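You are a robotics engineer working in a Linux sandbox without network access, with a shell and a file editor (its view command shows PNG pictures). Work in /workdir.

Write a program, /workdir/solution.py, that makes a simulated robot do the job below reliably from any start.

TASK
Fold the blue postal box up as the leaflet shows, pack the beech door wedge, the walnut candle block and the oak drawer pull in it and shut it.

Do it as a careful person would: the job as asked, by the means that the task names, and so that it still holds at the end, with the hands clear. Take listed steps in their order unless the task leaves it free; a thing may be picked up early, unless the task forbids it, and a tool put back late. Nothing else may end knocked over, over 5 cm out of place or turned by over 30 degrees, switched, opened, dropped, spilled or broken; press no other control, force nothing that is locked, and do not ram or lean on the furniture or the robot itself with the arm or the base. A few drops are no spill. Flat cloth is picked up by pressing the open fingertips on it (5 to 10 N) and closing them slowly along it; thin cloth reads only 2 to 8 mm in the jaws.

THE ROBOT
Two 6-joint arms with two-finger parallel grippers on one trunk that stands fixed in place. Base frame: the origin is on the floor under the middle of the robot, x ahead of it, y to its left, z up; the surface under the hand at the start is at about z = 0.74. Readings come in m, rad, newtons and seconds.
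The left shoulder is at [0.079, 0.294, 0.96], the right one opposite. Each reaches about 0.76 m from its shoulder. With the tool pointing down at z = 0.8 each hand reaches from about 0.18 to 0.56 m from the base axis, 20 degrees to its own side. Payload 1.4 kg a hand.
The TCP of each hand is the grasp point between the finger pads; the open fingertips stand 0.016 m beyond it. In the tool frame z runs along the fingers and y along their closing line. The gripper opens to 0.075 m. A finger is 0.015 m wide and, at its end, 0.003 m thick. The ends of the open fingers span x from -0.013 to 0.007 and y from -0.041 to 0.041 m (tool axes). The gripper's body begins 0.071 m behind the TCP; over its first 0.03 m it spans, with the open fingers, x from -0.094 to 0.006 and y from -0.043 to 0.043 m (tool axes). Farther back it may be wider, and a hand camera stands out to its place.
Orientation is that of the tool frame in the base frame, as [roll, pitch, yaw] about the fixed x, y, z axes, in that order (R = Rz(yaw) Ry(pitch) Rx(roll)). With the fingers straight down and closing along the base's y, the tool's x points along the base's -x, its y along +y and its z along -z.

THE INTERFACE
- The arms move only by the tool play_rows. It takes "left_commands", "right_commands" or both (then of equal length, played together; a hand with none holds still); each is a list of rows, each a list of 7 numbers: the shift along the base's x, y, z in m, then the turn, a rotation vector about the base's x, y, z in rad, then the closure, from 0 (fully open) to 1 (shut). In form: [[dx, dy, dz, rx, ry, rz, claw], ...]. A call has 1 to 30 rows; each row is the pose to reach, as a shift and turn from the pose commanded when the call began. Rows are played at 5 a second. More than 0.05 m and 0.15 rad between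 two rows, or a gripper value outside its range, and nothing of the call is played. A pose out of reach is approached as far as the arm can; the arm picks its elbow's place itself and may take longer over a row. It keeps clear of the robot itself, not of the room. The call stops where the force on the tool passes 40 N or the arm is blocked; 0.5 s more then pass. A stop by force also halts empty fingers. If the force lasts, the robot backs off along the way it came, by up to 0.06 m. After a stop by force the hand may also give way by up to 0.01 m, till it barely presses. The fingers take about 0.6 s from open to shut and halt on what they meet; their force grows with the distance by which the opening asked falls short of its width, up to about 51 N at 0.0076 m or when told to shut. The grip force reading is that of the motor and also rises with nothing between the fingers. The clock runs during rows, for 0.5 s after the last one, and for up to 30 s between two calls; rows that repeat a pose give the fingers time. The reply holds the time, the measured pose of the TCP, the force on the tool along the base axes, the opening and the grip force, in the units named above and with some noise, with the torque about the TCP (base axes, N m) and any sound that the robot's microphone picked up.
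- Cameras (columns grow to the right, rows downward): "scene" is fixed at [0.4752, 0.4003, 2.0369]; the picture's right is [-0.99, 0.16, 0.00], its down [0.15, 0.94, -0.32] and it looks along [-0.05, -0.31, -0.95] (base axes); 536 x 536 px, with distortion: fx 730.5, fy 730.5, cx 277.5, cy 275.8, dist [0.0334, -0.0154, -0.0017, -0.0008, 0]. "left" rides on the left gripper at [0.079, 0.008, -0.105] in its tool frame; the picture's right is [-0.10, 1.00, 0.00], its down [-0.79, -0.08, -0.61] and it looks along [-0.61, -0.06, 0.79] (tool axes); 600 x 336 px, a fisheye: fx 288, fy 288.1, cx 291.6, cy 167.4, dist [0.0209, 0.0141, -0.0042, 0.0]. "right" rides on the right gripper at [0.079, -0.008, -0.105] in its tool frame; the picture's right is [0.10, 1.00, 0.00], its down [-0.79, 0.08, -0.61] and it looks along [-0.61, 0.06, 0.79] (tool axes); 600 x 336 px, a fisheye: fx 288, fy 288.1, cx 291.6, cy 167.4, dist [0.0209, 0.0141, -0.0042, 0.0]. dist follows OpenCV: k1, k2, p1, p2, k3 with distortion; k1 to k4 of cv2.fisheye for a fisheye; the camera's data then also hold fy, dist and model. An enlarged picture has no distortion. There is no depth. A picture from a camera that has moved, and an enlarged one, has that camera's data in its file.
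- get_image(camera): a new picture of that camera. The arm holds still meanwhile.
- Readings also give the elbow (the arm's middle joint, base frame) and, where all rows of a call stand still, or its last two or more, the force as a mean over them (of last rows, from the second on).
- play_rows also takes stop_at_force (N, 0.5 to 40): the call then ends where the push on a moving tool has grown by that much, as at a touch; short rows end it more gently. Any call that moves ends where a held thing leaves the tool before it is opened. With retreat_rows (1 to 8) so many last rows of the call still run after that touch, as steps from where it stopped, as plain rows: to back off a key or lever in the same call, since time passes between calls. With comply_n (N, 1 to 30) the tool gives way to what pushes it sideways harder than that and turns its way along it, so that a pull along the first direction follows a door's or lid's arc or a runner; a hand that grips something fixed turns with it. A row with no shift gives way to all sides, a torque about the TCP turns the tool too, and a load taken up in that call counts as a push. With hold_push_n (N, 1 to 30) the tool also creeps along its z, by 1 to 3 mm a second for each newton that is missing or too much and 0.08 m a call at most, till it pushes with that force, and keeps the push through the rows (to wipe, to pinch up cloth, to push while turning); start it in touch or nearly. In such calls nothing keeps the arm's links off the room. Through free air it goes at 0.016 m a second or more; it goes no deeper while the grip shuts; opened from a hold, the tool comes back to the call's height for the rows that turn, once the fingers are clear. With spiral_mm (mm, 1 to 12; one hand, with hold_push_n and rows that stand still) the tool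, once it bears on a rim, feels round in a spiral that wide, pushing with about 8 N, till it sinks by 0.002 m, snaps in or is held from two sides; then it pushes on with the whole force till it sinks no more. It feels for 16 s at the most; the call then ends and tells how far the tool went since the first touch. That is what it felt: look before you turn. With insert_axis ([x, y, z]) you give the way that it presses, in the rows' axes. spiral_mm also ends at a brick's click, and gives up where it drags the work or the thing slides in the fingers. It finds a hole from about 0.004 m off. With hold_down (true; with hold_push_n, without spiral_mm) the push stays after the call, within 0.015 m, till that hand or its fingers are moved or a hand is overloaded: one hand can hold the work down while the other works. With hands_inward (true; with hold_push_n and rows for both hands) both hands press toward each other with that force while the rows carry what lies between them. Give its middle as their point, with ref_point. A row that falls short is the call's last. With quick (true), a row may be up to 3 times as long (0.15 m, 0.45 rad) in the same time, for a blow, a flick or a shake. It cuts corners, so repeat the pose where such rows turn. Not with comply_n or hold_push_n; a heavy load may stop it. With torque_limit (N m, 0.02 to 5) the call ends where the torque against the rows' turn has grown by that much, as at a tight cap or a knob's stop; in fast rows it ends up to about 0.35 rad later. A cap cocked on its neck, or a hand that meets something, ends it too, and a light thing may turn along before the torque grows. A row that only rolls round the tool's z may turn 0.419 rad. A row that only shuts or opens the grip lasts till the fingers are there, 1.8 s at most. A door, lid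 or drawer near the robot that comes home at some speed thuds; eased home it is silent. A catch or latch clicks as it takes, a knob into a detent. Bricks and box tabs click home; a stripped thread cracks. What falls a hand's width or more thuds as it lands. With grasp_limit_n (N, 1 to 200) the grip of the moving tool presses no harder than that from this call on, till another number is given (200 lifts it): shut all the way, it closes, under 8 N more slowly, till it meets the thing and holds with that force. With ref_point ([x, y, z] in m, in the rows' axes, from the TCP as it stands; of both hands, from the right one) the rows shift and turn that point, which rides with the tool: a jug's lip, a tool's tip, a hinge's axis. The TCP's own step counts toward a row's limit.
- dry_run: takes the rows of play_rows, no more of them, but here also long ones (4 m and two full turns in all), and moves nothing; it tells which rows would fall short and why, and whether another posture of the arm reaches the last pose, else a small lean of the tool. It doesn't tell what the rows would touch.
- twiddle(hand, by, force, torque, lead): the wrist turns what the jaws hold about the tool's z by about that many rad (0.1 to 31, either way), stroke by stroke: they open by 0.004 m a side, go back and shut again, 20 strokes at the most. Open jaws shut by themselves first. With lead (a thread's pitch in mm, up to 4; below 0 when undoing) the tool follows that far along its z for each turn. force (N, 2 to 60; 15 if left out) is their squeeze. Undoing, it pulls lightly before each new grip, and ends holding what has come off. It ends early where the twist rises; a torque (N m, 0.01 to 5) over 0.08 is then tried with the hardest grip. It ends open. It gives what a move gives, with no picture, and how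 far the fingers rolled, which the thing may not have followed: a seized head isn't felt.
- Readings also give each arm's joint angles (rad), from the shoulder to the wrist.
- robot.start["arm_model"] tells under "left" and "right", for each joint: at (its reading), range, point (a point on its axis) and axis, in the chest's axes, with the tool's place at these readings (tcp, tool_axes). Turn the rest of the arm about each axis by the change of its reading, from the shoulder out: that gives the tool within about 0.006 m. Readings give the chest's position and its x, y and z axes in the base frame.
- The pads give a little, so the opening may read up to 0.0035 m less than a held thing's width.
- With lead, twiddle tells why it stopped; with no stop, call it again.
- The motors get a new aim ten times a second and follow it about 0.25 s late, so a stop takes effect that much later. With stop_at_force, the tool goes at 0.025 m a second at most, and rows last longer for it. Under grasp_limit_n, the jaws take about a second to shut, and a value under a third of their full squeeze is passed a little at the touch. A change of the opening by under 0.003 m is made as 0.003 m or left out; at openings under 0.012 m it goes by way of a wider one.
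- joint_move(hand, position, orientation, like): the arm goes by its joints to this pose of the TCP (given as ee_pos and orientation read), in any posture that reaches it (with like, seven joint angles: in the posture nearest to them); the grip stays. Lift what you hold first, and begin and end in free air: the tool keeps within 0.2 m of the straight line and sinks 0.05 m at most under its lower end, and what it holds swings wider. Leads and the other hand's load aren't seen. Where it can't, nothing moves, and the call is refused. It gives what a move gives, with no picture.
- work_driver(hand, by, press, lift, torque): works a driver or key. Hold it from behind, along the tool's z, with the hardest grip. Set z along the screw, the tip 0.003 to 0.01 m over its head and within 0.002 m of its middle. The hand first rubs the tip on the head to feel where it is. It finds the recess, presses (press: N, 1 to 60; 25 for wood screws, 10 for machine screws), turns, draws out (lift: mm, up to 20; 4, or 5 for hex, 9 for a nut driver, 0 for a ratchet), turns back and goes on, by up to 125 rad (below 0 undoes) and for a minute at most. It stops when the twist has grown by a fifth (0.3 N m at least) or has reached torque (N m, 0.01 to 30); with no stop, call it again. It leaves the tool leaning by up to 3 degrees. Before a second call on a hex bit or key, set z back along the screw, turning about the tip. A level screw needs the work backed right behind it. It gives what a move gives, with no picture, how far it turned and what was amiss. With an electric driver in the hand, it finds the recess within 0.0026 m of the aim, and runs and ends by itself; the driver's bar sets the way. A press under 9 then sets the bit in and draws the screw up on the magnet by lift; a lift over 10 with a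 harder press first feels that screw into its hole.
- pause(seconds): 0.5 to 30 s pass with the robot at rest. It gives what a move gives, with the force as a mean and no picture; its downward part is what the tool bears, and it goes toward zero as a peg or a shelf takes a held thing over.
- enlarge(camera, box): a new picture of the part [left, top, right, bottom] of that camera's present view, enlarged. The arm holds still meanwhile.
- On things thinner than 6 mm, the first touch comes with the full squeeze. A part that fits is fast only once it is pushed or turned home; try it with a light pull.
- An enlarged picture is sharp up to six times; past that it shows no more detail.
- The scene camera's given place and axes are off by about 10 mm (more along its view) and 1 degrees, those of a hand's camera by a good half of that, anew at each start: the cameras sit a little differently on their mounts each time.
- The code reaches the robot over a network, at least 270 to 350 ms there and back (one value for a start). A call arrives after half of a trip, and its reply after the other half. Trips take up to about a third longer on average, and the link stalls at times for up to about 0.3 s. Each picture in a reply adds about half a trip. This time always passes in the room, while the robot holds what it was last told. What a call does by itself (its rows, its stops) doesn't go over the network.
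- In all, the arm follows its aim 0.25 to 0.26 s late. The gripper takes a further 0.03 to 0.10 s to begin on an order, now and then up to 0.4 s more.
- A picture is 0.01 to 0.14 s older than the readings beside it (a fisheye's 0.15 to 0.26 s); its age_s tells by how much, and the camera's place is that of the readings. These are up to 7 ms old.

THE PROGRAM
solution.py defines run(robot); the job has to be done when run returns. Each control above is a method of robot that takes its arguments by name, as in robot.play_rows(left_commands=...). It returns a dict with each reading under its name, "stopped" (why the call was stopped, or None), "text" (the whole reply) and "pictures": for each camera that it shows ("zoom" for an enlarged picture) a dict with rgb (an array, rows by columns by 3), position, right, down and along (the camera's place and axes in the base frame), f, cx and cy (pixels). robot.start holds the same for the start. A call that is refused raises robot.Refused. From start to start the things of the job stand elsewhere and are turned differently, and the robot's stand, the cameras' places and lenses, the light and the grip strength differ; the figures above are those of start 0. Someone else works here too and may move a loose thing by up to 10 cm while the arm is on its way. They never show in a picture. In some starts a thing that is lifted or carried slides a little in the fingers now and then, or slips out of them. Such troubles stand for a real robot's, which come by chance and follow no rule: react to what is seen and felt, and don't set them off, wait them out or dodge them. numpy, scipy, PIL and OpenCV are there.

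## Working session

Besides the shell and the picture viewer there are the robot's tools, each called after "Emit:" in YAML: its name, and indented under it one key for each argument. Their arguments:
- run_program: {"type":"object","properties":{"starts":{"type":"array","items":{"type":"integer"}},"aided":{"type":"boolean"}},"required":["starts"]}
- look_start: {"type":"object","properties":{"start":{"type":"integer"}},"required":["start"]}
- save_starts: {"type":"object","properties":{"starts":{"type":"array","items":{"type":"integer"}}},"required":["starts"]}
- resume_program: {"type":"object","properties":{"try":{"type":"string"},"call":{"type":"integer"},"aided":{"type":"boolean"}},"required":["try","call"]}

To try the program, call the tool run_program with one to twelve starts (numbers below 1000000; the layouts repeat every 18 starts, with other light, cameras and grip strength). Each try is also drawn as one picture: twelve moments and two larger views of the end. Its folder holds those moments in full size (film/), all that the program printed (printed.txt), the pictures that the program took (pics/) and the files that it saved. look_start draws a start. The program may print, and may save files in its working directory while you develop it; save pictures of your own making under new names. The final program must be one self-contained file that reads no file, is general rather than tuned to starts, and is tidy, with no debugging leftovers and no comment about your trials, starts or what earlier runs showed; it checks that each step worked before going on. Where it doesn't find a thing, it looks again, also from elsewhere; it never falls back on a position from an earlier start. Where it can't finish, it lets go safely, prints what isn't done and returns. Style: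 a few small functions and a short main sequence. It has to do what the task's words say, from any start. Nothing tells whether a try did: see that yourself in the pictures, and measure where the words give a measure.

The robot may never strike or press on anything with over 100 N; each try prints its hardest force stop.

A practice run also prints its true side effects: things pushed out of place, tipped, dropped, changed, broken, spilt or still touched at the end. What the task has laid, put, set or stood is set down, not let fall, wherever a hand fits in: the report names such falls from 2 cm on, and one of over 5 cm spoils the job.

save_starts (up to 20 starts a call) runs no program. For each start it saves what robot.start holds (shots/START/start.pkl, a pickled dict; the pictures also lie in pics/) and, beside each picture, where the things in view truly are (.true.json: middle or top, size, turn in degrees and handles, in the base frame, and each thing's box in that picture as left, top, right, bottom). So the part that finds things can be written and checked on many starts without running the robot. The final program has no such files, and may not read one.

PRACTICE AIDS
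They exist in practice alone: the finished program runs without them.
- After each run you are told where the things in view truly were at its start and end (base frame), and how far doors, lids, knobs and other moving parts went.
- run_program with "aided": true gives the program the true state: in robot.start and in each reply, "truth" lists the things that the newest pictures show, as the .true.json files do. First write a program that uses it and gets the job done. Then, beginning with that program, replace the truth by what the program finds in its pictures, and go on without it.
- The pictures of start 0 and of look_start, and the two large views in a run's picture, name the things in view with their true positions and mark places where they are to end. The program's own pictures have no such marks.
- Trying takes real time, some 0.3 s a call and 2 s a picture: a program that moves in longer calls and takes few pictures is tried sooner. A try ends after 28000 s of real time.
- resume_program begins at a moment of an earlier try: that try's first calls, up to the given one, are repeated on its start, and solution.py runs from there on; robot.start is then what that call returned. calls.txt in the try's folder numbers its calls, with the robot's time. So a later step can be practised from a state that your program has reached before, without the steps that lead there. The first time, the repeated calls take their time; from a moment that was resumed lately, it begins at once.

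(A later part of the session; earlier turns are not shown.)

```bash
cd /workdir; cat src/i_bench.py src/j_setup.py
```

```text
# ---------------------------------------------------------------- the bench

HOME = np.array([0.4, 0.0])      # where the middle of the blank is best worked on


def grown(block, by):
    return block[0], block[1] - by, block[2] + by


def item_block(name, T):
    return T, SIZES[name] * np.array([-0.5, -0.5, 0]), SIZES[name] * np.array([0.5, 0.5, 1])


class Bench:
    """The hands, and what is known of the things before them."""

    def __init__(self, robot):
        self.hands = Hands(robot)
        self.scene = np.eye(4)           # takes the scene camera's given pose to its true one
        self.box, self.guesses = Box(flat_pose(*TABLE_MIDDLE)), []      # guesses: angles that the next look may find
        self.items, self.packed = {}, {}                                # poses on the table, and in the box
        self.leaflet, self.table, self.mirrors = [], None, [1, -1]
        self.margin = 0.03               # round all things, for as long as the arms' errors aren't known
        self.rng, self.whim = np.random.default_rng(0), 0.001           # whim: how much chance has to say in a plan

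    def things(self, but=None):
        blocks = self.leaflet + [item_block(name, T) for name, T in self.items.items() if name != but]
        return [CHEST] + [grown(block, self.margin) for block in blocks]

    def contents(self):
        return [item_block(name, self.box.T @ T) for name, T in self.packed.items()]

    def scene_view(self, points=None, doubt=(0.003, 0.001)):
        """The scene camera's view, enlarged round some points if they are given."""
        picture = self.hands.robot.start["pictures"]["scene"]
        size = np.array(picture["rgb"].shape[1::-1])
        if points is None:
            picture = self.hands.picture("scene")
        else:
            pixels = project(picture, self.scene @ camera_pose(picture), points)
            half = np.clip(np.ptp(pixels, axis=0).max() / 2 + 12, 45, size.min() / 2)
            middle = np.clip((pixels.min(0) + pixels.max(0)) / 2, half, size - half)
            picture = self.hands.enlarged(np.r_[middle - half, middle + half])
        return View(picture, self.scene @ camera_pose(picture), doubt)

    def hand_view(self, arm):
        self.hands.restate(arm)
        return View(self.hands.picture(arm.side), arm.camera(), (0.0007, 0.003))

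    def expect(self, name, likely, low, high):
        """Tells the next look at what angle a crease is likely to rest, and between which ones for sure."""
        self.box.angles[name] = likely
        self.guesses = [{name: angle} for angle in np.arange(low, high, 0.002 / min(depth(name) * len(family(name)), 0.12))]

    def look(self, arm=None):
        """Finds the box's place and angles anew, above all as a hand in free air sees them; gives how far it has moved."""
        views = [self.hand_view(arm)] if arm else []
        views.append(self.scene_view(apply(self.box.T, self.box.corners())))
        box, share = track(views, self.box, self.guesses)
        if share < 0.45:
            views.append(self.scene_view())
            rough = find_box(views, self.box, place_of(self.box.T), [0.15, 0.15, rad(48)])
            box, share = max([(box, share)] + [track(views, rough, self.guesses) for _ in [rough] if rough], key=lambda found: found[1])
        if share < 0.2:
            raise Failed("the box isn't to be seen")
        moved = np.abs(apply(inv(self.box.T) @ box.T, self.box.corners()) - self.box.corners()).max()
        self.box, self.guesses = box, []
        return moved

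    def travel(self, poses, widths=None):
        """Takes hands through free air to poses, or to joint angles."""
        goals = {arm: arm.solve(T)[0] if np.ndim(T) == 2 else T for arm, T in poses.items()}
        self.hands.swing(route(self.hands.arms, goals, widths or {}, self.things(), self.box.blocks(), self.rng), widths)

    def stand_by(self):
        self.travel({arm: standby(arm) for arm in self.hands.arms})

    def let_go(self):
        """Takes both hands back from whatever they touch, and out of the way."""
        for arm in self.hands.arms:
            if arm.tip()[2, 3] < TABLE + 0.12:
                self.hands.grip(arm, arm.width + 0.012, grasp_limit_n=200)
                with suppress(Failed):
                    self.hands.withdraw(arm, HOVER)
        self.stand_by()

    def plan_at(self, T, task):
        """The best plan for a task with the box standing at T."""
        return choose(self.hands.arms, Box(T, self.box.angles), self.things(), self.table, task)

    def free_ways(self, starts, ends):
        """Whether the box can slide in a straight line from each of some places (x, y, yaw) to the other."""
        corners = self.box.corners()
        rim = np.vstack([corners, (corners + np.roll(corners, 1, 0)) / 2])
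        clear = gaps((apply(flat_pose(*np.linspace(starts, ends, 7).T), rim), 0), self.things()).min(-1)
        return (clear >= np.minimum(clear[:, :1], [0] + [0.015] * 5 + [0.025]) - 0.001).all(1)

    def places(self):
        """Where the box can slide to, what speaks against each place, and the first stop on the way there."""
        here = place_of(self.box.T)
        spots = np.r_[HOME, here[2]] + grid([0.14, 0.27, rad(72)], [0.02, 0.03, rad(12)])
        spots = spots[inside(self.table, apply(flat_pose(*spots.T), self.box.corners(["floor"]))).min(-1) > 0]
        spots = spots[gaps((apply(flat_pose(*spots.T), self.box.corners()), 0), self.things()).min(-1) > 0.015]
        direct = self.free_ways(here, spots)
        stops, ways = spots.copy(), np.where(direct, np.linalg.norm((spots - here) * [1, 1, 0.2], axis=1), np.inf)
        for k in self.rng.permutation(np.flatnonzero(direct))[:12]:
            onward = 0.15 + ways[k] + np.linalg.norm((spots - spots[k]) * [1, 1, 0.2], axis=1)
            better = np.flatnonzero(onward < ways)
            better = better[self.free_ways(spots[k], spots[better])]
            stops[better], ways[better] = spots[k], onward[better]
        T, stops, ways = (values[ways < np.inf] for values in (flat_pose(*spots.T), flat_pose(*stops.T), ways))
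        astray = np.linalg.norm(apply(T, [0.04 * Y])[:, 0, :2] - HOME, axis=1) + 0.2 * np.abs(T[:, 0, 1])
        return T, 0.025 * (ways + astray - astray.min(initial=1)), stops

    def better_place(self, task, room, enough):
        """Where the box is worth sliding next for a task that has so much room now, or None."""
        places, costs, stops = self.places()
        best = min(room + 0.003, enough) - 0.02 * (room < 0), None
        hope = np.minimum(hopes(self.hands.arms, places, self.table, task.works), 0.014) - costs
        for k in np.argsort(-hope)[:50]:
            if hope[k] < best[0] + 0.002:
                break
            there = self.plan_at(places[k], task).room
            if there > room + 0.002 and min(there, 0.014) - costs[k] > best[0]:
                best = min(there, 0.014) - costs[k], stops[k]
        return best[1]

    def plan(self, task):
        """The best plan for a task, if need be after the box is slid to a better place."""
        task = task._replace(works=[work._replace(cost=work.cost + self.rng.uniform(0, self.whim)) for work in task.works])
        plan = self.plan_at(self.box.T, task)
        for enough in np.minimum(task.enough, [1, 0.001, 0.001, 0.001]):
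            log("plan", task.moving[:1], plan.room, describe(plan))
            if plan.room >= enough or (place := self.better_place(task, plan.room, enough)) is None:
                break
            slide(self, place)
            plan = self.plan_at(self.box.T, task)
        if plan.room < -0.006:
            raise Failed("the hands have no room")
        return plan

    def begin(self, plan, gap=0):
        """Brings the working hand to its start, and has the other one press the card down or keep away."""
        arm, other, first = plan.arm, self.hands.other(plan.arm), plan.work.strokes[0]
        aside = standby(other) if plan.hold is None else backed(self.box.T @ plan.hold, HOVER)
        self.travel({arm: self.box.T @ first.poses[0], other: aside}, {arm: first.widths[0], other: gap})
        if self.look(arm) > 0.03:
            raise Failed("the box has been moved")
        if plan.hold is not None:
            down = self.box.T @ plan.hold
            self.hands.line(other, [raised(backed(down, 0.004), 0.005), down, down, down], 0.06, push=np.outer([0, -1, -5, -10], Z))

    def do(self, arm, s, **options):
        """Makes a stroke; one that ends in free air is taken to its end even after a stop."""
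        poses = self.box.T @ s.poses
        reply = self.hands.line(arm, poses, s.speed, s.widths, wrench(s.pushes, self.box.T[:3, :3]), **options)
        if reply["stopped"] and not s.pushes[-1].any():
            self.hands.line(arm, [arm.tip(), poses[-1]], s.speed, s.widths[-1], **options)

    def do_both(self, strokes):
        """Takes both hands at once to the ends of their strokes."""
        self.hands.together({arm: (self.box.T @ s.poses[-1], s.widths[-1], wrench(s.pushes[-1], self.box.T[:3, :3]))
                             for arm, s in strokes.items()})

    def place(self, arm, name, side=0):
        """Where a hand's fingertips are in the frame of a crease: their middle, or the inner (-1) or outer (1) one."""
        T = inv(self.box.T @ self.box.crease(name)) @ arm.tip()
        return T[:3, 3] + side * T[:3, 1] * np.sign(T[0, 1]) * arm.width / 2 - corner_drop(T[:3, :3]) * Z

    def end(self, plan):
        """Has the holding hand let go, and looks at what has come of the work."""
        if plan.hold is not None:
            self.hands.withdraw(self.hands.other(plan.arm), HOVER)
        self.look(plan.arm)


def box_grips(bench):
    """Ways to take the box along, by a wall or by pressing on its floor: the fingertips' pose, opening and push."""
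    box, grips = bench.box, []
    turns = [upright(yaw) @ about(1, pitch) for yaw in (np.pi / 2, -np.pi / 2) for pitch in rad([0, 25, -25])]
    for wall in ("side+", "side-"):
        if box.angles[wall] > rad(70):
            grips += [(box.crease(wall) @ pose(R, arc(0.033, box.angles[wall], along)[0]), 0.028, 0, wall)
                      for R in turns for along in (0, 0.04, -0.04)]
    if not grips:
        grips = [(pose(about(2, yaw) @ R, [u, v, CARD + corner_drop(R)]), 0.06, 13, "floor")
                 for R in turns for yaw in rad([0, 45, 90, 135]) for u, v in ((0, 0), (0.04, 0), (-0.04, 0), (0, 0.04))]
    return [(T, width, press) for T, width, press, held in grips
            if gaps(hand_balls(width, box.T @ T), box.blocks(set(PANELS) - {held}) + bench.contents()).min() > 0.001]


def slide(bench, goal):
    """Slides the box to another place."""
    def way():
        return inv(bench.box.T) @ between(bench.box.T, goal, np.linspace(0, 1, 7))
    works = []
    for grip, width, press in box_grips(bench):
        poses = np.array([raised(grip, 0.05), *(way() @ grip), raised(way()[-1] @ grip, 0.05)])
        works.append(Work([Stroke(poses, np.full(9, width), wrench(np.outer([0] + [-press] * 7 + [0], Z)), 0.08)],
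                          None, None, 0.002 * abs(grip[2, 0]), (grip, width, press)))
    plan = bench.plan(Task(works, NAMES, enough=-1))
    hands, arm, (grip, width, press) = bench.hands, plan.arm, plan.work.how
    bench.begin(plan)
    poses = bench.box.T @ way() @ grip
    hands.line(arm, [raised(poses[0], 0.005), poses[0], poses[0]], 0.07, push=np.outer([0, 0.2, 1], -press * Z))
    if not press:
        hands.grip(arm, 0, grasp_limit_n=15)
    bench.box.T = goal
    hands.line(arm, poses, 0.07, push=press * (0.25 * unit(poses[-1, :3, 3] - poses[0, :3, 3] + 0.01 * Z) - Z))
    hands.grip(arm, width, grasp_limit_n=200)
    hands.withdraw(arm, 0.05)
    bench.look(arm)


# ---------------------------------------------------------------- finding everything

def closer(bench, view, points):
    """The scene camera's view enlarged round some points; a hand's view as it is."""
    return view if view.picture.get("model") == "fisheye" else bench.scene_view(points)


def spot(bench, name, view):
    """Looks for an item on the table, and closely at what seems to be it."""
    T = spot_item(view, name, [item_block(*item) for item in bench.items.items()] + bench.contents())
    if T is None:
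        return False
    close = past_walls(closer(bench, view, apply(T, 2 * item_corners(name))), bench.box, T[:3, 3])
    T, (match,) = fit_item([close], name, place_of(T), [0.018, 0.018, np.pi])
    log("spot", name, place_of(T), match)
    if match > 0.35:
        bench.items[name] = T
    return match > 0.35


def survey(bench):
    """Finds the blank, the leaflet and the items, with the arms out of the way."""
    view = bench.scene_view()
    bench.leaflet = find_leaflet(view) or bench.leaflet
    blank = find_box([view], Box(np.eye(4))) or find_box([bench.hand_view(arm) for arm in bench.hands.arms], Box(np.eye(4)))
    if blank is None or not bench.leaflet:
        raise Failed("the blank or the leaflet isn't to be seen")
    bench.box, bench.items = blank, {}
    for name in SIZES:
        spot(bench, name, view)
    feet = apply(bench.leaflet[0][0] @ inv(LEAFLET_FACE), [[x, y, 0] for x in (-0.21, 0.21) for y in (0, 0.15)])
    known = np.vstack([apply(blank.T, 0.8 * blank.corners()), feet, *(apply(T, item_corners(name)) for name, T in bench.items.items())])
    bench.table = find_table(view, known)


def viewpoints(bench, arm):
    """Joint angles from which a hand's camera sees much of the blank, each as unlike those before as can be."""
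    middle = (HOME + bench.box.T[:2, 3]) / 2
    places = np.r_[middle, TABLE + 0.11] + bench.rng.uniform(-1, 1, (2500, 3)) * [0.12, 0.2, 0.035]
    T = pose(leaning(*(bench.rng.uniform(0, 1, (2500, 3)) * [2 * np.pi, 2 * np.pi, 0.75]).T), places)
    q, middles, radii, room = elbow_room(arm, T, JAW, 0 * Z, bench.things(), [])
    other = bench.hands.other(arm)
    room = np.minimum(room, ball_gap((middles[0], radii), arm_balls(other, standby(other), JAW)) - 0.08)
    rim = apply(inv(T @ arm.mount) @ bench.box.T, EDGES[EDGES[:, 6] > 0, :3][::4])
    x, y = np.moveaxis(project(bench.hands.robot.start["pictures"][arm.side], np.eye(4), rim), -1, 0)
    seen = (np.abs(x - 300) < 270) & (y > 20) & (y < np.where(np.abs(x - 300) < 150, 150, 310)) & (rim[..., 2] > 0)
    sight = (seen / np.linalg.norm(rim, axis=-1).clip(0.25)).sum(1) * (room > 0.012)
    q = q[np.argsort(-sight)[:max((sight > 0.5 * sight.max()).sum(), 20)]]
    picked = [0]
    for _ in range(9):
        picked.append((np.abs(q[:, None] - q[picked]) * [2, 2, 2, 1, 1.5, 0.7]).sum(-1).min(1).argmax())
    return sorted(q[picked], key=lambda angles: angles[5])


def tour(bench, arm):
    """Pictures of the blank by a hand's camera, each with the joints' angles and the ways they came."""
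    other, shots = bench.hands.other(arm), []
    for q in viewpoints(bench, arm):
        bench.travel({arm: q} if shots else {arm: q, other: standby(other)}, {arm: JAW})
        shots.append((bench.hands.picture(arm.side), arm.q, arm.way))
    return shots


def sightings(arm, shots, blank):
    """Where an arm's camera stood for each shot that shows the blank, and where the fingertips are in its pictures."""
    sights = []
    for picture, q, way in shots:
        if sight := sight_blank(View(picture, arm.camera(q, way), (0.02, 0.08)), blank):
            sights.append((q, way, inv(blank.T) @ sight[0], sight[1]))
    if len(sights) < 6:
        raise Failed("a hand's camera doesn't find the blank")
    return sights, shots[0][0], fingertip_pixels(arm, [shot[0] for shot in shots])


def blank_in_scene(bench):
    """The blank's pose by the scene camera alone."""
    view = bench.scene_view(apply(bench.box.T, bench.box.corners()), (0.01, 0.02))
    sight = sight_blank(view, bench.box)
    if sight is None:
        raise Failed("the scene camera doesn't find the blank")
    return view.T @ inv(sight[0]) @ bench.box.T


def calibrate(bench):
    """Measures the errors of the arms and the cameras on views of the flat blank."""
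    bench.leaflet = find_leaflet(bench.scene_view())
    bench.stand_by()
    survey(bench)
    before = blank_in_scene(bench)
    tours = {arm: tour(bench, arm) for arm in bench.hands.arms}
    bench.stand_by()
    after = blank_in_scene(bench)
    blank = bench.box.T
    for _ in range(3):
        blank, errors, misfit = fit_arms({arm: sightings(arm, tours[arm], Box(blank)) for arm in tours}, place_of(blank))
        bench.hands.left.error, bench.hands.right.error = errors
    if misfit > 0.8 or np.abs(place_of(inv(before) @ after)).max() > 0.005:
        raise Failed("the views of the blank don't agree")
    bench.scene, bench.margin = blank @ inv(after) @ bench.scene, 0
    survey(bench)
    bench.box = Box(blank)
    bench.look()
```

```bash
cd /workdir; cat src/f_move.py src/g_shape.py src/h_plan.py
```

```text
# ---------------------------------------------------------------- moving

def between(A, B, fractions):
    s = np.asarray(fractions)[:, None]
    return pose(turn(s * turn_of(B[:3, :3] @ A[:3, :3].T)) @ A[:3, :3], A[:3, 3] + s * (B[:3, 3] - A[:3, 3]))


def timed(poses, forces, speed):
    """Poses a row apart along a way through the given ones, and their places among those.

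    A repeated pose lasts a row, and a force is built up gently."""
    lengths = [max(np.linalg.norm(B[:3, 3] - A[:3, 3]) / speed, np.linalg.norm(turn_of(B[:3, :3] @ A[:3, :3].T))
                   / min(0.55, 8 * speed), 0.2 * np.allclose(A, B), 1e-6) for A, B in zip(poses, poses[1:])]
    marks = np.r_[0, np.cumsum(np.maximum(lengths, np.diff(np.sqrt(np.linalg.norm(forces, axis=1) + 1)) / 2.5))]
    steps = np.r_[np.ones(int(np.ceil(marks[-1] * 5 - 0.4))), 0.4]
    times = np.cumsum(steps) / steps.sum() * marks[-1]
    places = np.interp(times, marks, np.arange(len(poses)))
    legs = np.minimum(places.astype(int), len(lengths) - 1)
    return np.array([between(poses[k], poses[k + 1], [s - k])[0] for k, s in zip(legs, places)]), places


def resampled(values, places):
    return np.array([np.interp(places, np.arange(len(values)), column) for column in np.transpose(values)]).T


class Hands:
    """Both arms, moved in true coordinates."""

    def __init__(self, robot):
        self.robot = robot
        self.arms = self.left, self.right = Arm(robot.start, "left"), Arm(robot.start, "right")
        self.clicks, self.astray = 0, set()

    def take(self, reply):
        for arm in self.arms:
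            arm.take(reply)
            if reply.get("stopped"):
                arm.rest()
        if reply.get("stopped") or "out of reach" in reply["text"]:
            self.astray = set(self.arms)
        self.clicks += str(reply.get("heard", "")).count("click")
        return reply

    def play(self, paths, claws=None, pushes=None, **options):
        """Plays joint paths, a row for each entry, for one arm or both."""
        count = max(len(path) for path in paths.values())
        plans = {}
        for arm, path in paths.items():
            index = np.minimum(np.arange(count), len(path) - 1)
            path = np.asarray(path)[index]
            push = np.broadcast_to((pushes or {}).get(arm, 0.0), (index[-1] + 1, 6))[index]
            aims = np.clip(arm.aims(path) + arm.strain(path, push), *(arm.range + [.004, -.004]).T)
            arm.goal, arm.push = path[-1], push[-1]
            plans[arm] = np.c_[aims, np.broadcast_to((claws or {}).get(arm, arm.claw), index[-1] + 1)[index].clip(0, 1)]
        return self.send(plans, **options)

    def send(self, plans, **options):
        plans = spaced(plans)
        for first in range(0, len(next(iter(plans.values()))), 30):
            part = {arm: plan[first:first + 30] for arm, plan in plans.items()}
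            rows = {arm.side + "_commands": arm.rows(plan[:, :6], plan[:, 6]) for arm, plan in part.items()}
            reply = self.robot.play_rows(**rows, **options)
            for arm, plan in part.items():
                arm.aim, arm.claw = plan[-1, :6], plan[-1, 6]
            if self.take(reply)["stopped"]:
                break
        return reply

    def line(self, arm, poses, speed=0.12, width=None, push=np.zeros(3), rest=1, hold=0, **options):
        """Takes the fingertips along straight lines through poses, with an opening and a push at each.

        With hold, the other hand presses down that hard, and against the push."""
        claw = arm.claw if width is None else 1 - np.asarray(width) / JAW
        extras = np.c_[np.broadcast_to(claw, len(poses)), np.broadcast_to(wrench(push), (len(poses), 6))]
        extras = np.vstack([np.r_[arm.claw, arm.push], extras])
        steps, places = timed([arm.tip(arm.goal), *poses], extras[:, 1:4], speed)
        (path, margin), extras = arm.solve(steps), resampled(extras, places)
        if margin[-1] < -0.02:
            raise Failed("a hand can't reach")
        index = np.minimum(np.arange(len(path) + rest), len(path) - 1)
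        paths, pushes = {arm: path[index]}, {arm: extras[index, 1:]}
        if hold:
            other = self.other(arm)
            paths[other], pushes[other] = other.goal + 0 * paths[arm], wrench(pushes[arm][:, :3] * [-0.6, -0.6, 0] - hold * Z)
        return self.play(paths, {arm: extras[index, 0]}, pushes, **options)

    def together(self, ends):
        """Takes both hands at once along short lines, each to a pose with an opening and a push."""
        shares = np.array([0.2, 0.4, 0.6, 0.8, 1, 1])
        return self.play({arm: arm.solve(between(arm.tip(arm.goal), T, shares))[0] for arm, (T, _, _) in ends.items()},
                         {arm: 1 - width / JAW for arm, (_, width, _) in ends.items()},
                         {arm: arm.push + np.outer(shares, push - arm.push) for arm, (_, _, push) in ends.items()})

    def grip(self, arm, width, **options):
        """Opens or shuts the fingers of a hand that stands still."""
        return self.send({arm: np.tile(np.r_[arm.aim, 1 - np.clip(width / JAW, 0, 1)], (2, 1))}, **options)

    def withdraw(self, arm, by):
        """Takes a hand back from what it touches."""
        T = arm.tip()
        self.line(arm, [T, raised(T, 0.005), backed(raised(T, 0.005), by)], 0.1)

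    def swing(self, ways, widths=None):
        """Takes arms through free air by their joints, together, through the given joint angles."""
        ways = {arm: np.vstack([arm.goal, way]) for arm, way in ways.items()}
        fine = np.linspace(0, len(next(iter(ways.values()))) - 1, 121)
        seconds = 1e-6
        for arm, way in ways.items():
            T = arm.read(resampled(way, fine))
            seconds = np.maximum(seconds, np.maximum(
                np.linalg.norm(np.diff(T[:, :3, 3], axis=0), axis=1) / 0.2,
                np.linalg.norm(turn_of(T[1:, :3, :3] @ np.swapaxes(T[:-1, :3, :3], 1, 2)), axis=1) / 0.65))
        steps = np.r_[0.6, np.ones(int(seconds.sum() * 5)), 0.5, 0.2, 0]
        places = np.interp(np.cumsum(steps) / steps.sum() * seconds.sum(), np.r_[0, np.cumsum(seconds)], fine)
        reply = self.play({arm: resampled(way, places) for arm, way in ways.items()},
                          {arm: 1 - width / JAW for arm, width in (widths or {}).items()})
        if reply["stopped"] and "left the tool" not in reply["stopped"]:
            raise Failed("an arm was stopped on its way")
        for arm in ways:
            self.restate(arm)

    def restate(self, arm):
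        """After a stop, tells a hand in free air its aim outright, as the rows only count on from the last one."""
        if arm in self.astray:
            T = arm.read(arm.aim) @ pose(p=-TIP * Z)
            self.take(self.robot.joint_move(hand=arm.side, position=T[:3, 3].tolist(), like=np.insert(arm.aim, 2, 0).tolist(),
                                            orientation=Rotation.from_matrix(T[:3, :3]).as_euler("xyz").tolist()))
            self.astray.discard(arm)

    def other(self, arm):
        return self.left if arm is self.right else self.right

    def settle(self, arm, T, within=0.001, tries=3):
        """Corrects the hand's place in free air till it is within so much of the pose."""
        for _ in range(tries):
            if np.linalg.norm(arm.tip()[:3, 3] - T[:3, 3]) < within:
                break
            self.send({arm: np.tile(np.r_[arm.nudged(arm.solve(T)[0]), arm.claw], (2, 1))})

    def wait(self, seconds):
        self.take(self.robot.pause(seconds=seconds))

    def picture(self, camera):
        return self.take(self.robot.get_image(camera=camera))["pictures"][camera]

    def enlarged(self, box):
        return self.take(self.robot.enlarge(camera="scene", box=[int(edge) for edge in box]))["pictures"]["zoom"]


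def spaced(plans):
    """Puts rows in between wherever a step would be too long for the robot."""
    plans = {arm: np.vstack([np.r_[arm.aim, arm.claw], plan]) for arm, plan in plans.items()}
    need = 0
    for arm, plan in plans.items():
        T = arm.read(plan[:, :6]) @ pose(p=-TIP * Z)
        need = np.maximum.reduce([need + 0 * plan[1:, 0], np.linalg.norm(np.diff(T[:, :3, 3], axis=0), axis=1) / 0.047,
                                  np.linalg.norm(turn_of(T[1:, :3, :3] @ np.swapaxes(T[:-1, :3, :3], 1, 2)), axis=1) / 0.144])
    at = np.concatenate([k + np.arange(1, n + 1) / n for k, n in enumerate(need.astype(int) + 1)])
    return {arm: resampled(plan, at) for arm, plan in plans.items()}


# ---------------------------------------------------------------- clearances

def beads(a, b, r0, r1, n):
    return np.linspace([*a, r0], [*b, r1], n) / 1e3


# Balls (x, y, z, radius) in the fingertips' frame that fill one finger and the rest of a hand.
FINGER = np.vstack([beads((3.5, 1, -2), (2, 4, -28), 2, 4.5, 3), beads((-3.5, 1, -2), (-22, 4, -28), 2, 4.5, 3),
                    beads((0, 7, -42), (-29, 7, -42), 7.5, 7, 2), beads((-4, 10, -57), (-46, 10, -57), 11, 10, 3),
                    beads((-5, 12, -74), (-85, 12, -76), 12, 11, 4)])
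HAND = np.vstack([beads((-7, y, -95), (-79, y, -95), 17, 17, 4) for y in (-28, 0, 28)]
                 + [beads((-44, 0, -124), (-44, 0, -194), 31, 31, 3), beads((-82, 0, -117), (-82, 0, -117), 18, 18, 1),
                    beads((5, 0, -133), (55, 0, -133), 12, 12, 3), beads((85, 0, -130), (85, 0, -130), 21, 21, 1)])
EXTREMES = [3, 11, 14, 19]       # the balls of a hand that stand out farthest
TIPS = 12                        # so many of an arm's balls, the first ones, are meant to touch things
CHEST = (np.eye(4), np.array([-0.16, -0.46, 0.79]), np.array([0.169, 0.46, 0.848]))


def hand_balls(width, T, load=Arm.load):
    """Middles and radii of the balls that fill a hand with its fingertips at T."""
    sides = np.tile([1, -1], len(FINGER))[:, None]
    hand = np.vstack([np.repeat(FINGER, 2, 0) * np.c_[sides ** 2, sides, sides ** 2, sides ** 2], HAND, load])
    spread = np.multiply.outer(width, np.vstack([sides * Y / 2, np.zeros((len(hand) - len(sides), 3))]))
    return apply(T, hand[:, :3] + spread), hand[:, 3]


def arm_balls(arm, q, width):
    """Middles and radii of the balls that fill an arm, but for its shoulder."""
    q = q + arm.error[0]
    shoulder, elbow, fore, wrist = np.moveaxis(arm.skeleton(q)[0][..., None, :], -3, 0)
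    across = heading(arm.sign * q[..., :1] + np.pi / 2)
    up, out = np.cross(unit(fore - elbow), across), np.cross(unit(wrist - fore), across)
    s = np.linspace(0, 1, 6)[:, None]
    links = np.concatenate([shoulder + (elbow - shoulder) * s[3:], elbow + (fore - elbow) * s + 0.058 * (1 - s) * up,
                            (fore + wrist) / 2, wrist + 0.052 * out], -2)
    hand, radii = hand_balls(width, arm.read(q), arm.load)
    middles = np.concatenate([hand, links], -2)
    radii = np.r_[radii, np.array([35, 40, 45, 42, 38, 35, 33, 33, 36, 34, 37]) / 1e3]
    return np.float32(apply(arm.footing(arm.error), middles)), np.float32(radii)


def gaps(balls, blocks):
    """How far each ball stays from the nearest of some blocks (pose, low corner, high corner)."""
    middles, radii = balls
    nearest = np.ones(middles.shape[:-1])
    for T, low, high in blocks:
        beyond = np.abs((middles - apply(T, (low + high) / 2)) @ T[:3, :3]) - (high - low) / 2
        nearest = np.minimum(nearest, np.sqrt((np.maximum(beyond, 0) ** 2).sum(-1)))
    return nearest - radii


def ball_gap(a, b):
    """How far two sets of balls stay apart."""
    square = (a[0] ** 2).sum(-1)[..., :, None] + (b[0] ** 2).sum(-1)[..., None, :] - 2 * a[0] @ np.swapaxes(b[0], -1, -2)
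    return ((np.sqrt(np.abs(square)) - b[1]).min(-1) - a[1]).min(-1)


def over_table(balls):
    return balls[0][..., 2] - balls[1] - TABLE


# ---------------------------------------------------------------- planning

Stroke = namedtuple("Stroke", "poses widths pushes speed")      # of the fingertips, in the box's frame
Work = namedtuple("Work", "strokes holds press cost how")       # the other hand may press at one of the holds
Task = namedtuple("Task", "works moving states enough", defaults=((), 0.006))   # states: angles that moving panels pass
Plan = namedtuple("Plan", "room arm work hold")                 # hold: the other hand's pose in the box's frame
AMPLE = 0.02                                                    # more room than this is no better
HOLD, HOVER = 15.0, 0.06                                        # the holding hand's push, and its height before
HOLD_TURNS = np.array([(yaw, toward, lean) for yaw in rad(np.arange(0, 360, 24)) for lean in rad([12, 30, 45])
                       for toward in rad(np.arange(0, 360, 30 if lean > 0.3 else 90))])


def stroke(frame, R, points, widths, pushes=(0, 0, 0), speed=0.08, side=np.zeros(3)):
    """The pad of the finger on that side (with none, the middle) goes through points of a frame."""
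    points = np.atleast_2d(points)
    widths = np.broadcast_to(widths, len(points))
    aside = R[..., 1] * np.sign(R[..., 1] @ side)[..., None] * widths[:, None] / 2
    return Stroke(frame @ pose(R, points - aside), widths, wrench(pushes, frame[:3, :3]) + np.zeros((len(points), 6)), speed)


def chain(*strokes):
    return Stroke(*(np.concatenate([s[k] for s in strokes]) for k in range(3)), strokes[0].speed)


def arc(radius, angles, along=0.0):
    """Points round a crease, in its frame."""
    angles = np.atleast_1d(angles)
    return np.c_[radius * np.cos(angles), along + 0 * angles, radius * np.sin(angles)]


def corner_drop(R):
    """How far the fingertips' lowest corner lies under their middle."""
    return 0.006 * np.abs(R[..., 2, 0])


def elbow_room(arm, T, width, push, things, panels):
    """The balls of an arm at some poses and at its aims for them, and the room that it has, in m or tens of rad."""
    q, margin = arm.solve(T)
    aim = q + arm.strain(q, push)
    balls, aimed = arm_balls(arm, q, width), arm_balls(arm, aim, width)
    margin = np.minimum.reduce([margin, arm.margin(aim), 2.25 - q[..., 2]])
    card = np.minimum(gaps(balls, panels), over_table(balls))[..., TIPS:].min(-1)
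    give = np.linalg.norm(aimed[0][..., 0, :] - balls[0][..., 0, :], axis=-1)
    room = np.minimum.reduce([(margin - 0.03) / 10, card + 0.004, gaps(balls, things).min(-1) - 0.008,
                              gaps(aimed, [CHEST]).min(-1) - 0.008, (0.135 - give) / 2])
    return q, np.stack([balls[0], aimed[0]]), balls[1], room


def presses(points):
    """All the poses in which shut fingers may press on some points."""
    R = leaning(*HOLD_TURNS.T)
    return pose(R, np.array(points)[:, None] + corner_drop(R)[:, None] * Z).reshape(-1, 4, 4)


def best_hold(arm, box, work, things, table, panels, swept):
    """The best of a work's holds, clear of the balls that the other arm sweeps."""
    down, press = box.T @ work.holds, work.press
    cost = 0.006 * (1 + down[:, 2, 2]) + np.linspace(0, 0.002, len(down))
    able = (arm.solve(down)[1] > 0.1) & (inside(table, down[:, :3, 3]) > 0.005)
    best = -1, None
    if not able.any():
        return best
    down, cost = down[able], cost[able]
    _, middles, radii, room = elbow_room(arm, np.stack([down, backed(down, HOVER)]), 0, [[box.T[:3, :3] @ press], [0 * Z]], things, panels)
    room = np.minimum(room.min(0), AMPLE) - cost
    for batch in np.array_split(np.argsort(-room), len(room) // 40 + 1):
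        if room[batch[0]] <= best[0] + 0.001:
            break
        apart = np.minimum(ball_gap((middles[:, 0, batch], radii), swept).min(0),
                           ball_gap((middles[0, 1, batch], radii), [part[:len(radii)] for part in swept]))
        score = np.minimum(room[batch], apart - 0.02 - cost[batch])
        if score.max() > best[0]:
            best = score.max(), inv(box.T) @ down[batch[score.argmax()]]
    return best


def joined(works):
    """The poses, openings and pushes of each work, as arrays."""
    return [np.array([np.concatenate([s[k] for s in work.strokes]) for work in works]) for k in range(3)]


def backing(table, T, pushes):
    """The room that the table's edge leaves to fingertips that press down hard."""
    return np.where(pushes[..., 2] < -10, (inside(table, T[..., :3, 3]) - 0.015) / 2, 1)


def hopes(arms, places, table, works):
    """For each place of the box, the most room that the joints, the table and the robot's chest leave to any of the works."""
    poses, widths, pushes = joined(works)
    best = np.full(len(places), -1.0)
    for arm in arms:
        T = places[:, None, None] @ poses
        q, margin = arm.solve(T)
        room = np.minimum((np.minimum(margin, 2.25 - q[..., 2]) - 0.03) / 10, backing(table, T, pushes))
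        room = np.minimum(room, gaps((apply(T, HAND[EXTREMES, :3]), HAND[EXTREMES, 3]), [CHEST]).min(-1) - 0.008)
        best = np.maximum(best, (np.minimum(room.min(-1), AMPLE) - [work.cost for work in works]).max(-1))
    return best


def choose(arms, box, things, table, task):
    """The arm and the way of working that leave the most room, with a hold for the other hand if one is asked for."""
    works, standing = task.works, box.blocks(set(PANELS) - set(task.moving))
    if not works:
        return Plan(-1, None, None, None)
    passing = standing + [block for angles in task.states for block in box.folded(angles).blocks(task.moving)]
    poses, widths, pushes = joined(works)
    options = []
    for arm in arms:
        q, middles, radii, room = elbow_room(arm, box.T @ poses, widths, wrench(pushes, box.T[:3, :3]), things, standing)
        room = np.minimum(room, backing(table, box.T @ poses, pushes)).min(1)
        room = np.minimum(room, AMPLE) - [work.cost for work in works] - (np.abs(np.diff(q, axis=1)).max((1, 2)) > 2)
        options += [(room[k], arm, work, middles[:, k], radii) for k, work in enumerate(works)]
    best = Plan(-1, None, None, None)
    for room, arm, work, middles, radii in sorted(options, key=lambda option: -option[0])[:12]:
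        if room <= max(best.room + 0.002, -0.015):
            break
        hold = None
        if work.holds is not None:
            other = arms[1 - arms.index(arm)]
            held, hold = best_hold(other, box, work, things, table, passing, outstanding(middles, radii))
            room = min(room, held - work.cost)
        if room > best.room:
            best = Plan(room, arm, work, hold)
    return best


def outstanding(middles, radii, count=7):
    """The balls of a few of an arm's postures, the first one first, that stand for all of them."""
    middles = middles.reshape(-1, len(radii), 3)
    picked = [0]
    for _ in range(count - 1):
        picked.append(np.abs(middles[:, None] - middles[picked]).max((2, 3)).min(1).argmax())
    return middles[picked].reshape(-1, 3), np.tile(radii, count)


def standby(arm):
    """Joint angles with the hand out of the way, on its own side."""
    return arm.solve(pose(upright(np.pi + arm.aside), arm.foot * [1, 1, 0] + 0.26 * heading(arm.aside) + 0.98 * Z))[0]


def route(arms, goals, widths, things, panels, rng):
    """Joint angles for both arms to pass through on the way to their goals, clear of all things and of each other."""
    ends = np.array([[arm.goal for arm in arms], [goals.get(arm, arm.goal) for arm in arms]])
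    free = np.array([arm in goals for arm in arms])[:, None]
    away = np.array([standby(arm) for arm in arms])
    best = np.inf, None
    for spread in (0, 0.1, 0.2, 0.3, 0.4, 0.4, 0.6, 0.6):
        count = 60 if spread else 1
        share = np.sort(rng.uniform(-0.3, 1.3, (count, 2, 2, 1)), 1).clip(0, 1) if spread else np.reshape([.3, .6], (1, 2, 1, 1))
        vias = ends[0] + share * (ends[1] - ends[0])
        vias += free * spread * (rng.uniform(0, 2, (count, 1, 2, 1)) ** 2 / 2 * (away - vias)
                                 + rng.normal(size=(count, 1, 2, 6)) * 0.6 - np.array([0, 1, 1, -2, 0, 0]) / 3)
        ways = np.concatenate([np.broadcast_to(ends[:1], (count, 1, 2, 6)), vias, np.broadcast_to(ends[1:], (count, 1, 2, 6))], 1)
        q = np.concatenate([np.linspace(ways[:, k], ways[:, k + 1], 9, axis=1) for k in range(3)], 1)
        balls = [arm_balls(arm, q[:, :, k], max(arm.width, widths.get(arm, 0))) for k, arm in enumerate(arms)]
        rooms = [ball_gap(*balls) - 0.02]
        for k, arm in enumerate(arms):
            rooms += [gaps(balls[k], things).min(-1) - 0.01, np.minimum(gaps(balls[k], panels), over_table(balls[k])).min(-1),
                      arm.margin(q[:, :, k]) / 5]
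        rooms = np.array(rooms)
        lack = (np.minimum(np.minimum(rooms[..., :1], rooms[..., -1:]) - 0.003, 0.015) - rooms).max((0, 2)).clip(0)
        cost = 1000 * lack + (np.abs(np.diff(ways, axis=1)) * [2, 2, 1, 1, 1, 1]).max((2, 3)).sum(1)
        if cost.min() < best[0]:
            best = cost.min(), ways[cost.argmin()], lack[cost.argmin()]
        if best[2] < 0.001:
            break
    log("route", spread, best[0], best[2])
    if best[2] > 0.012:
        raise Failed("no free way for the arms")
    return {arm: best[1][1:, k] for k, arm in enumerate(arms) if arm in goals}
```

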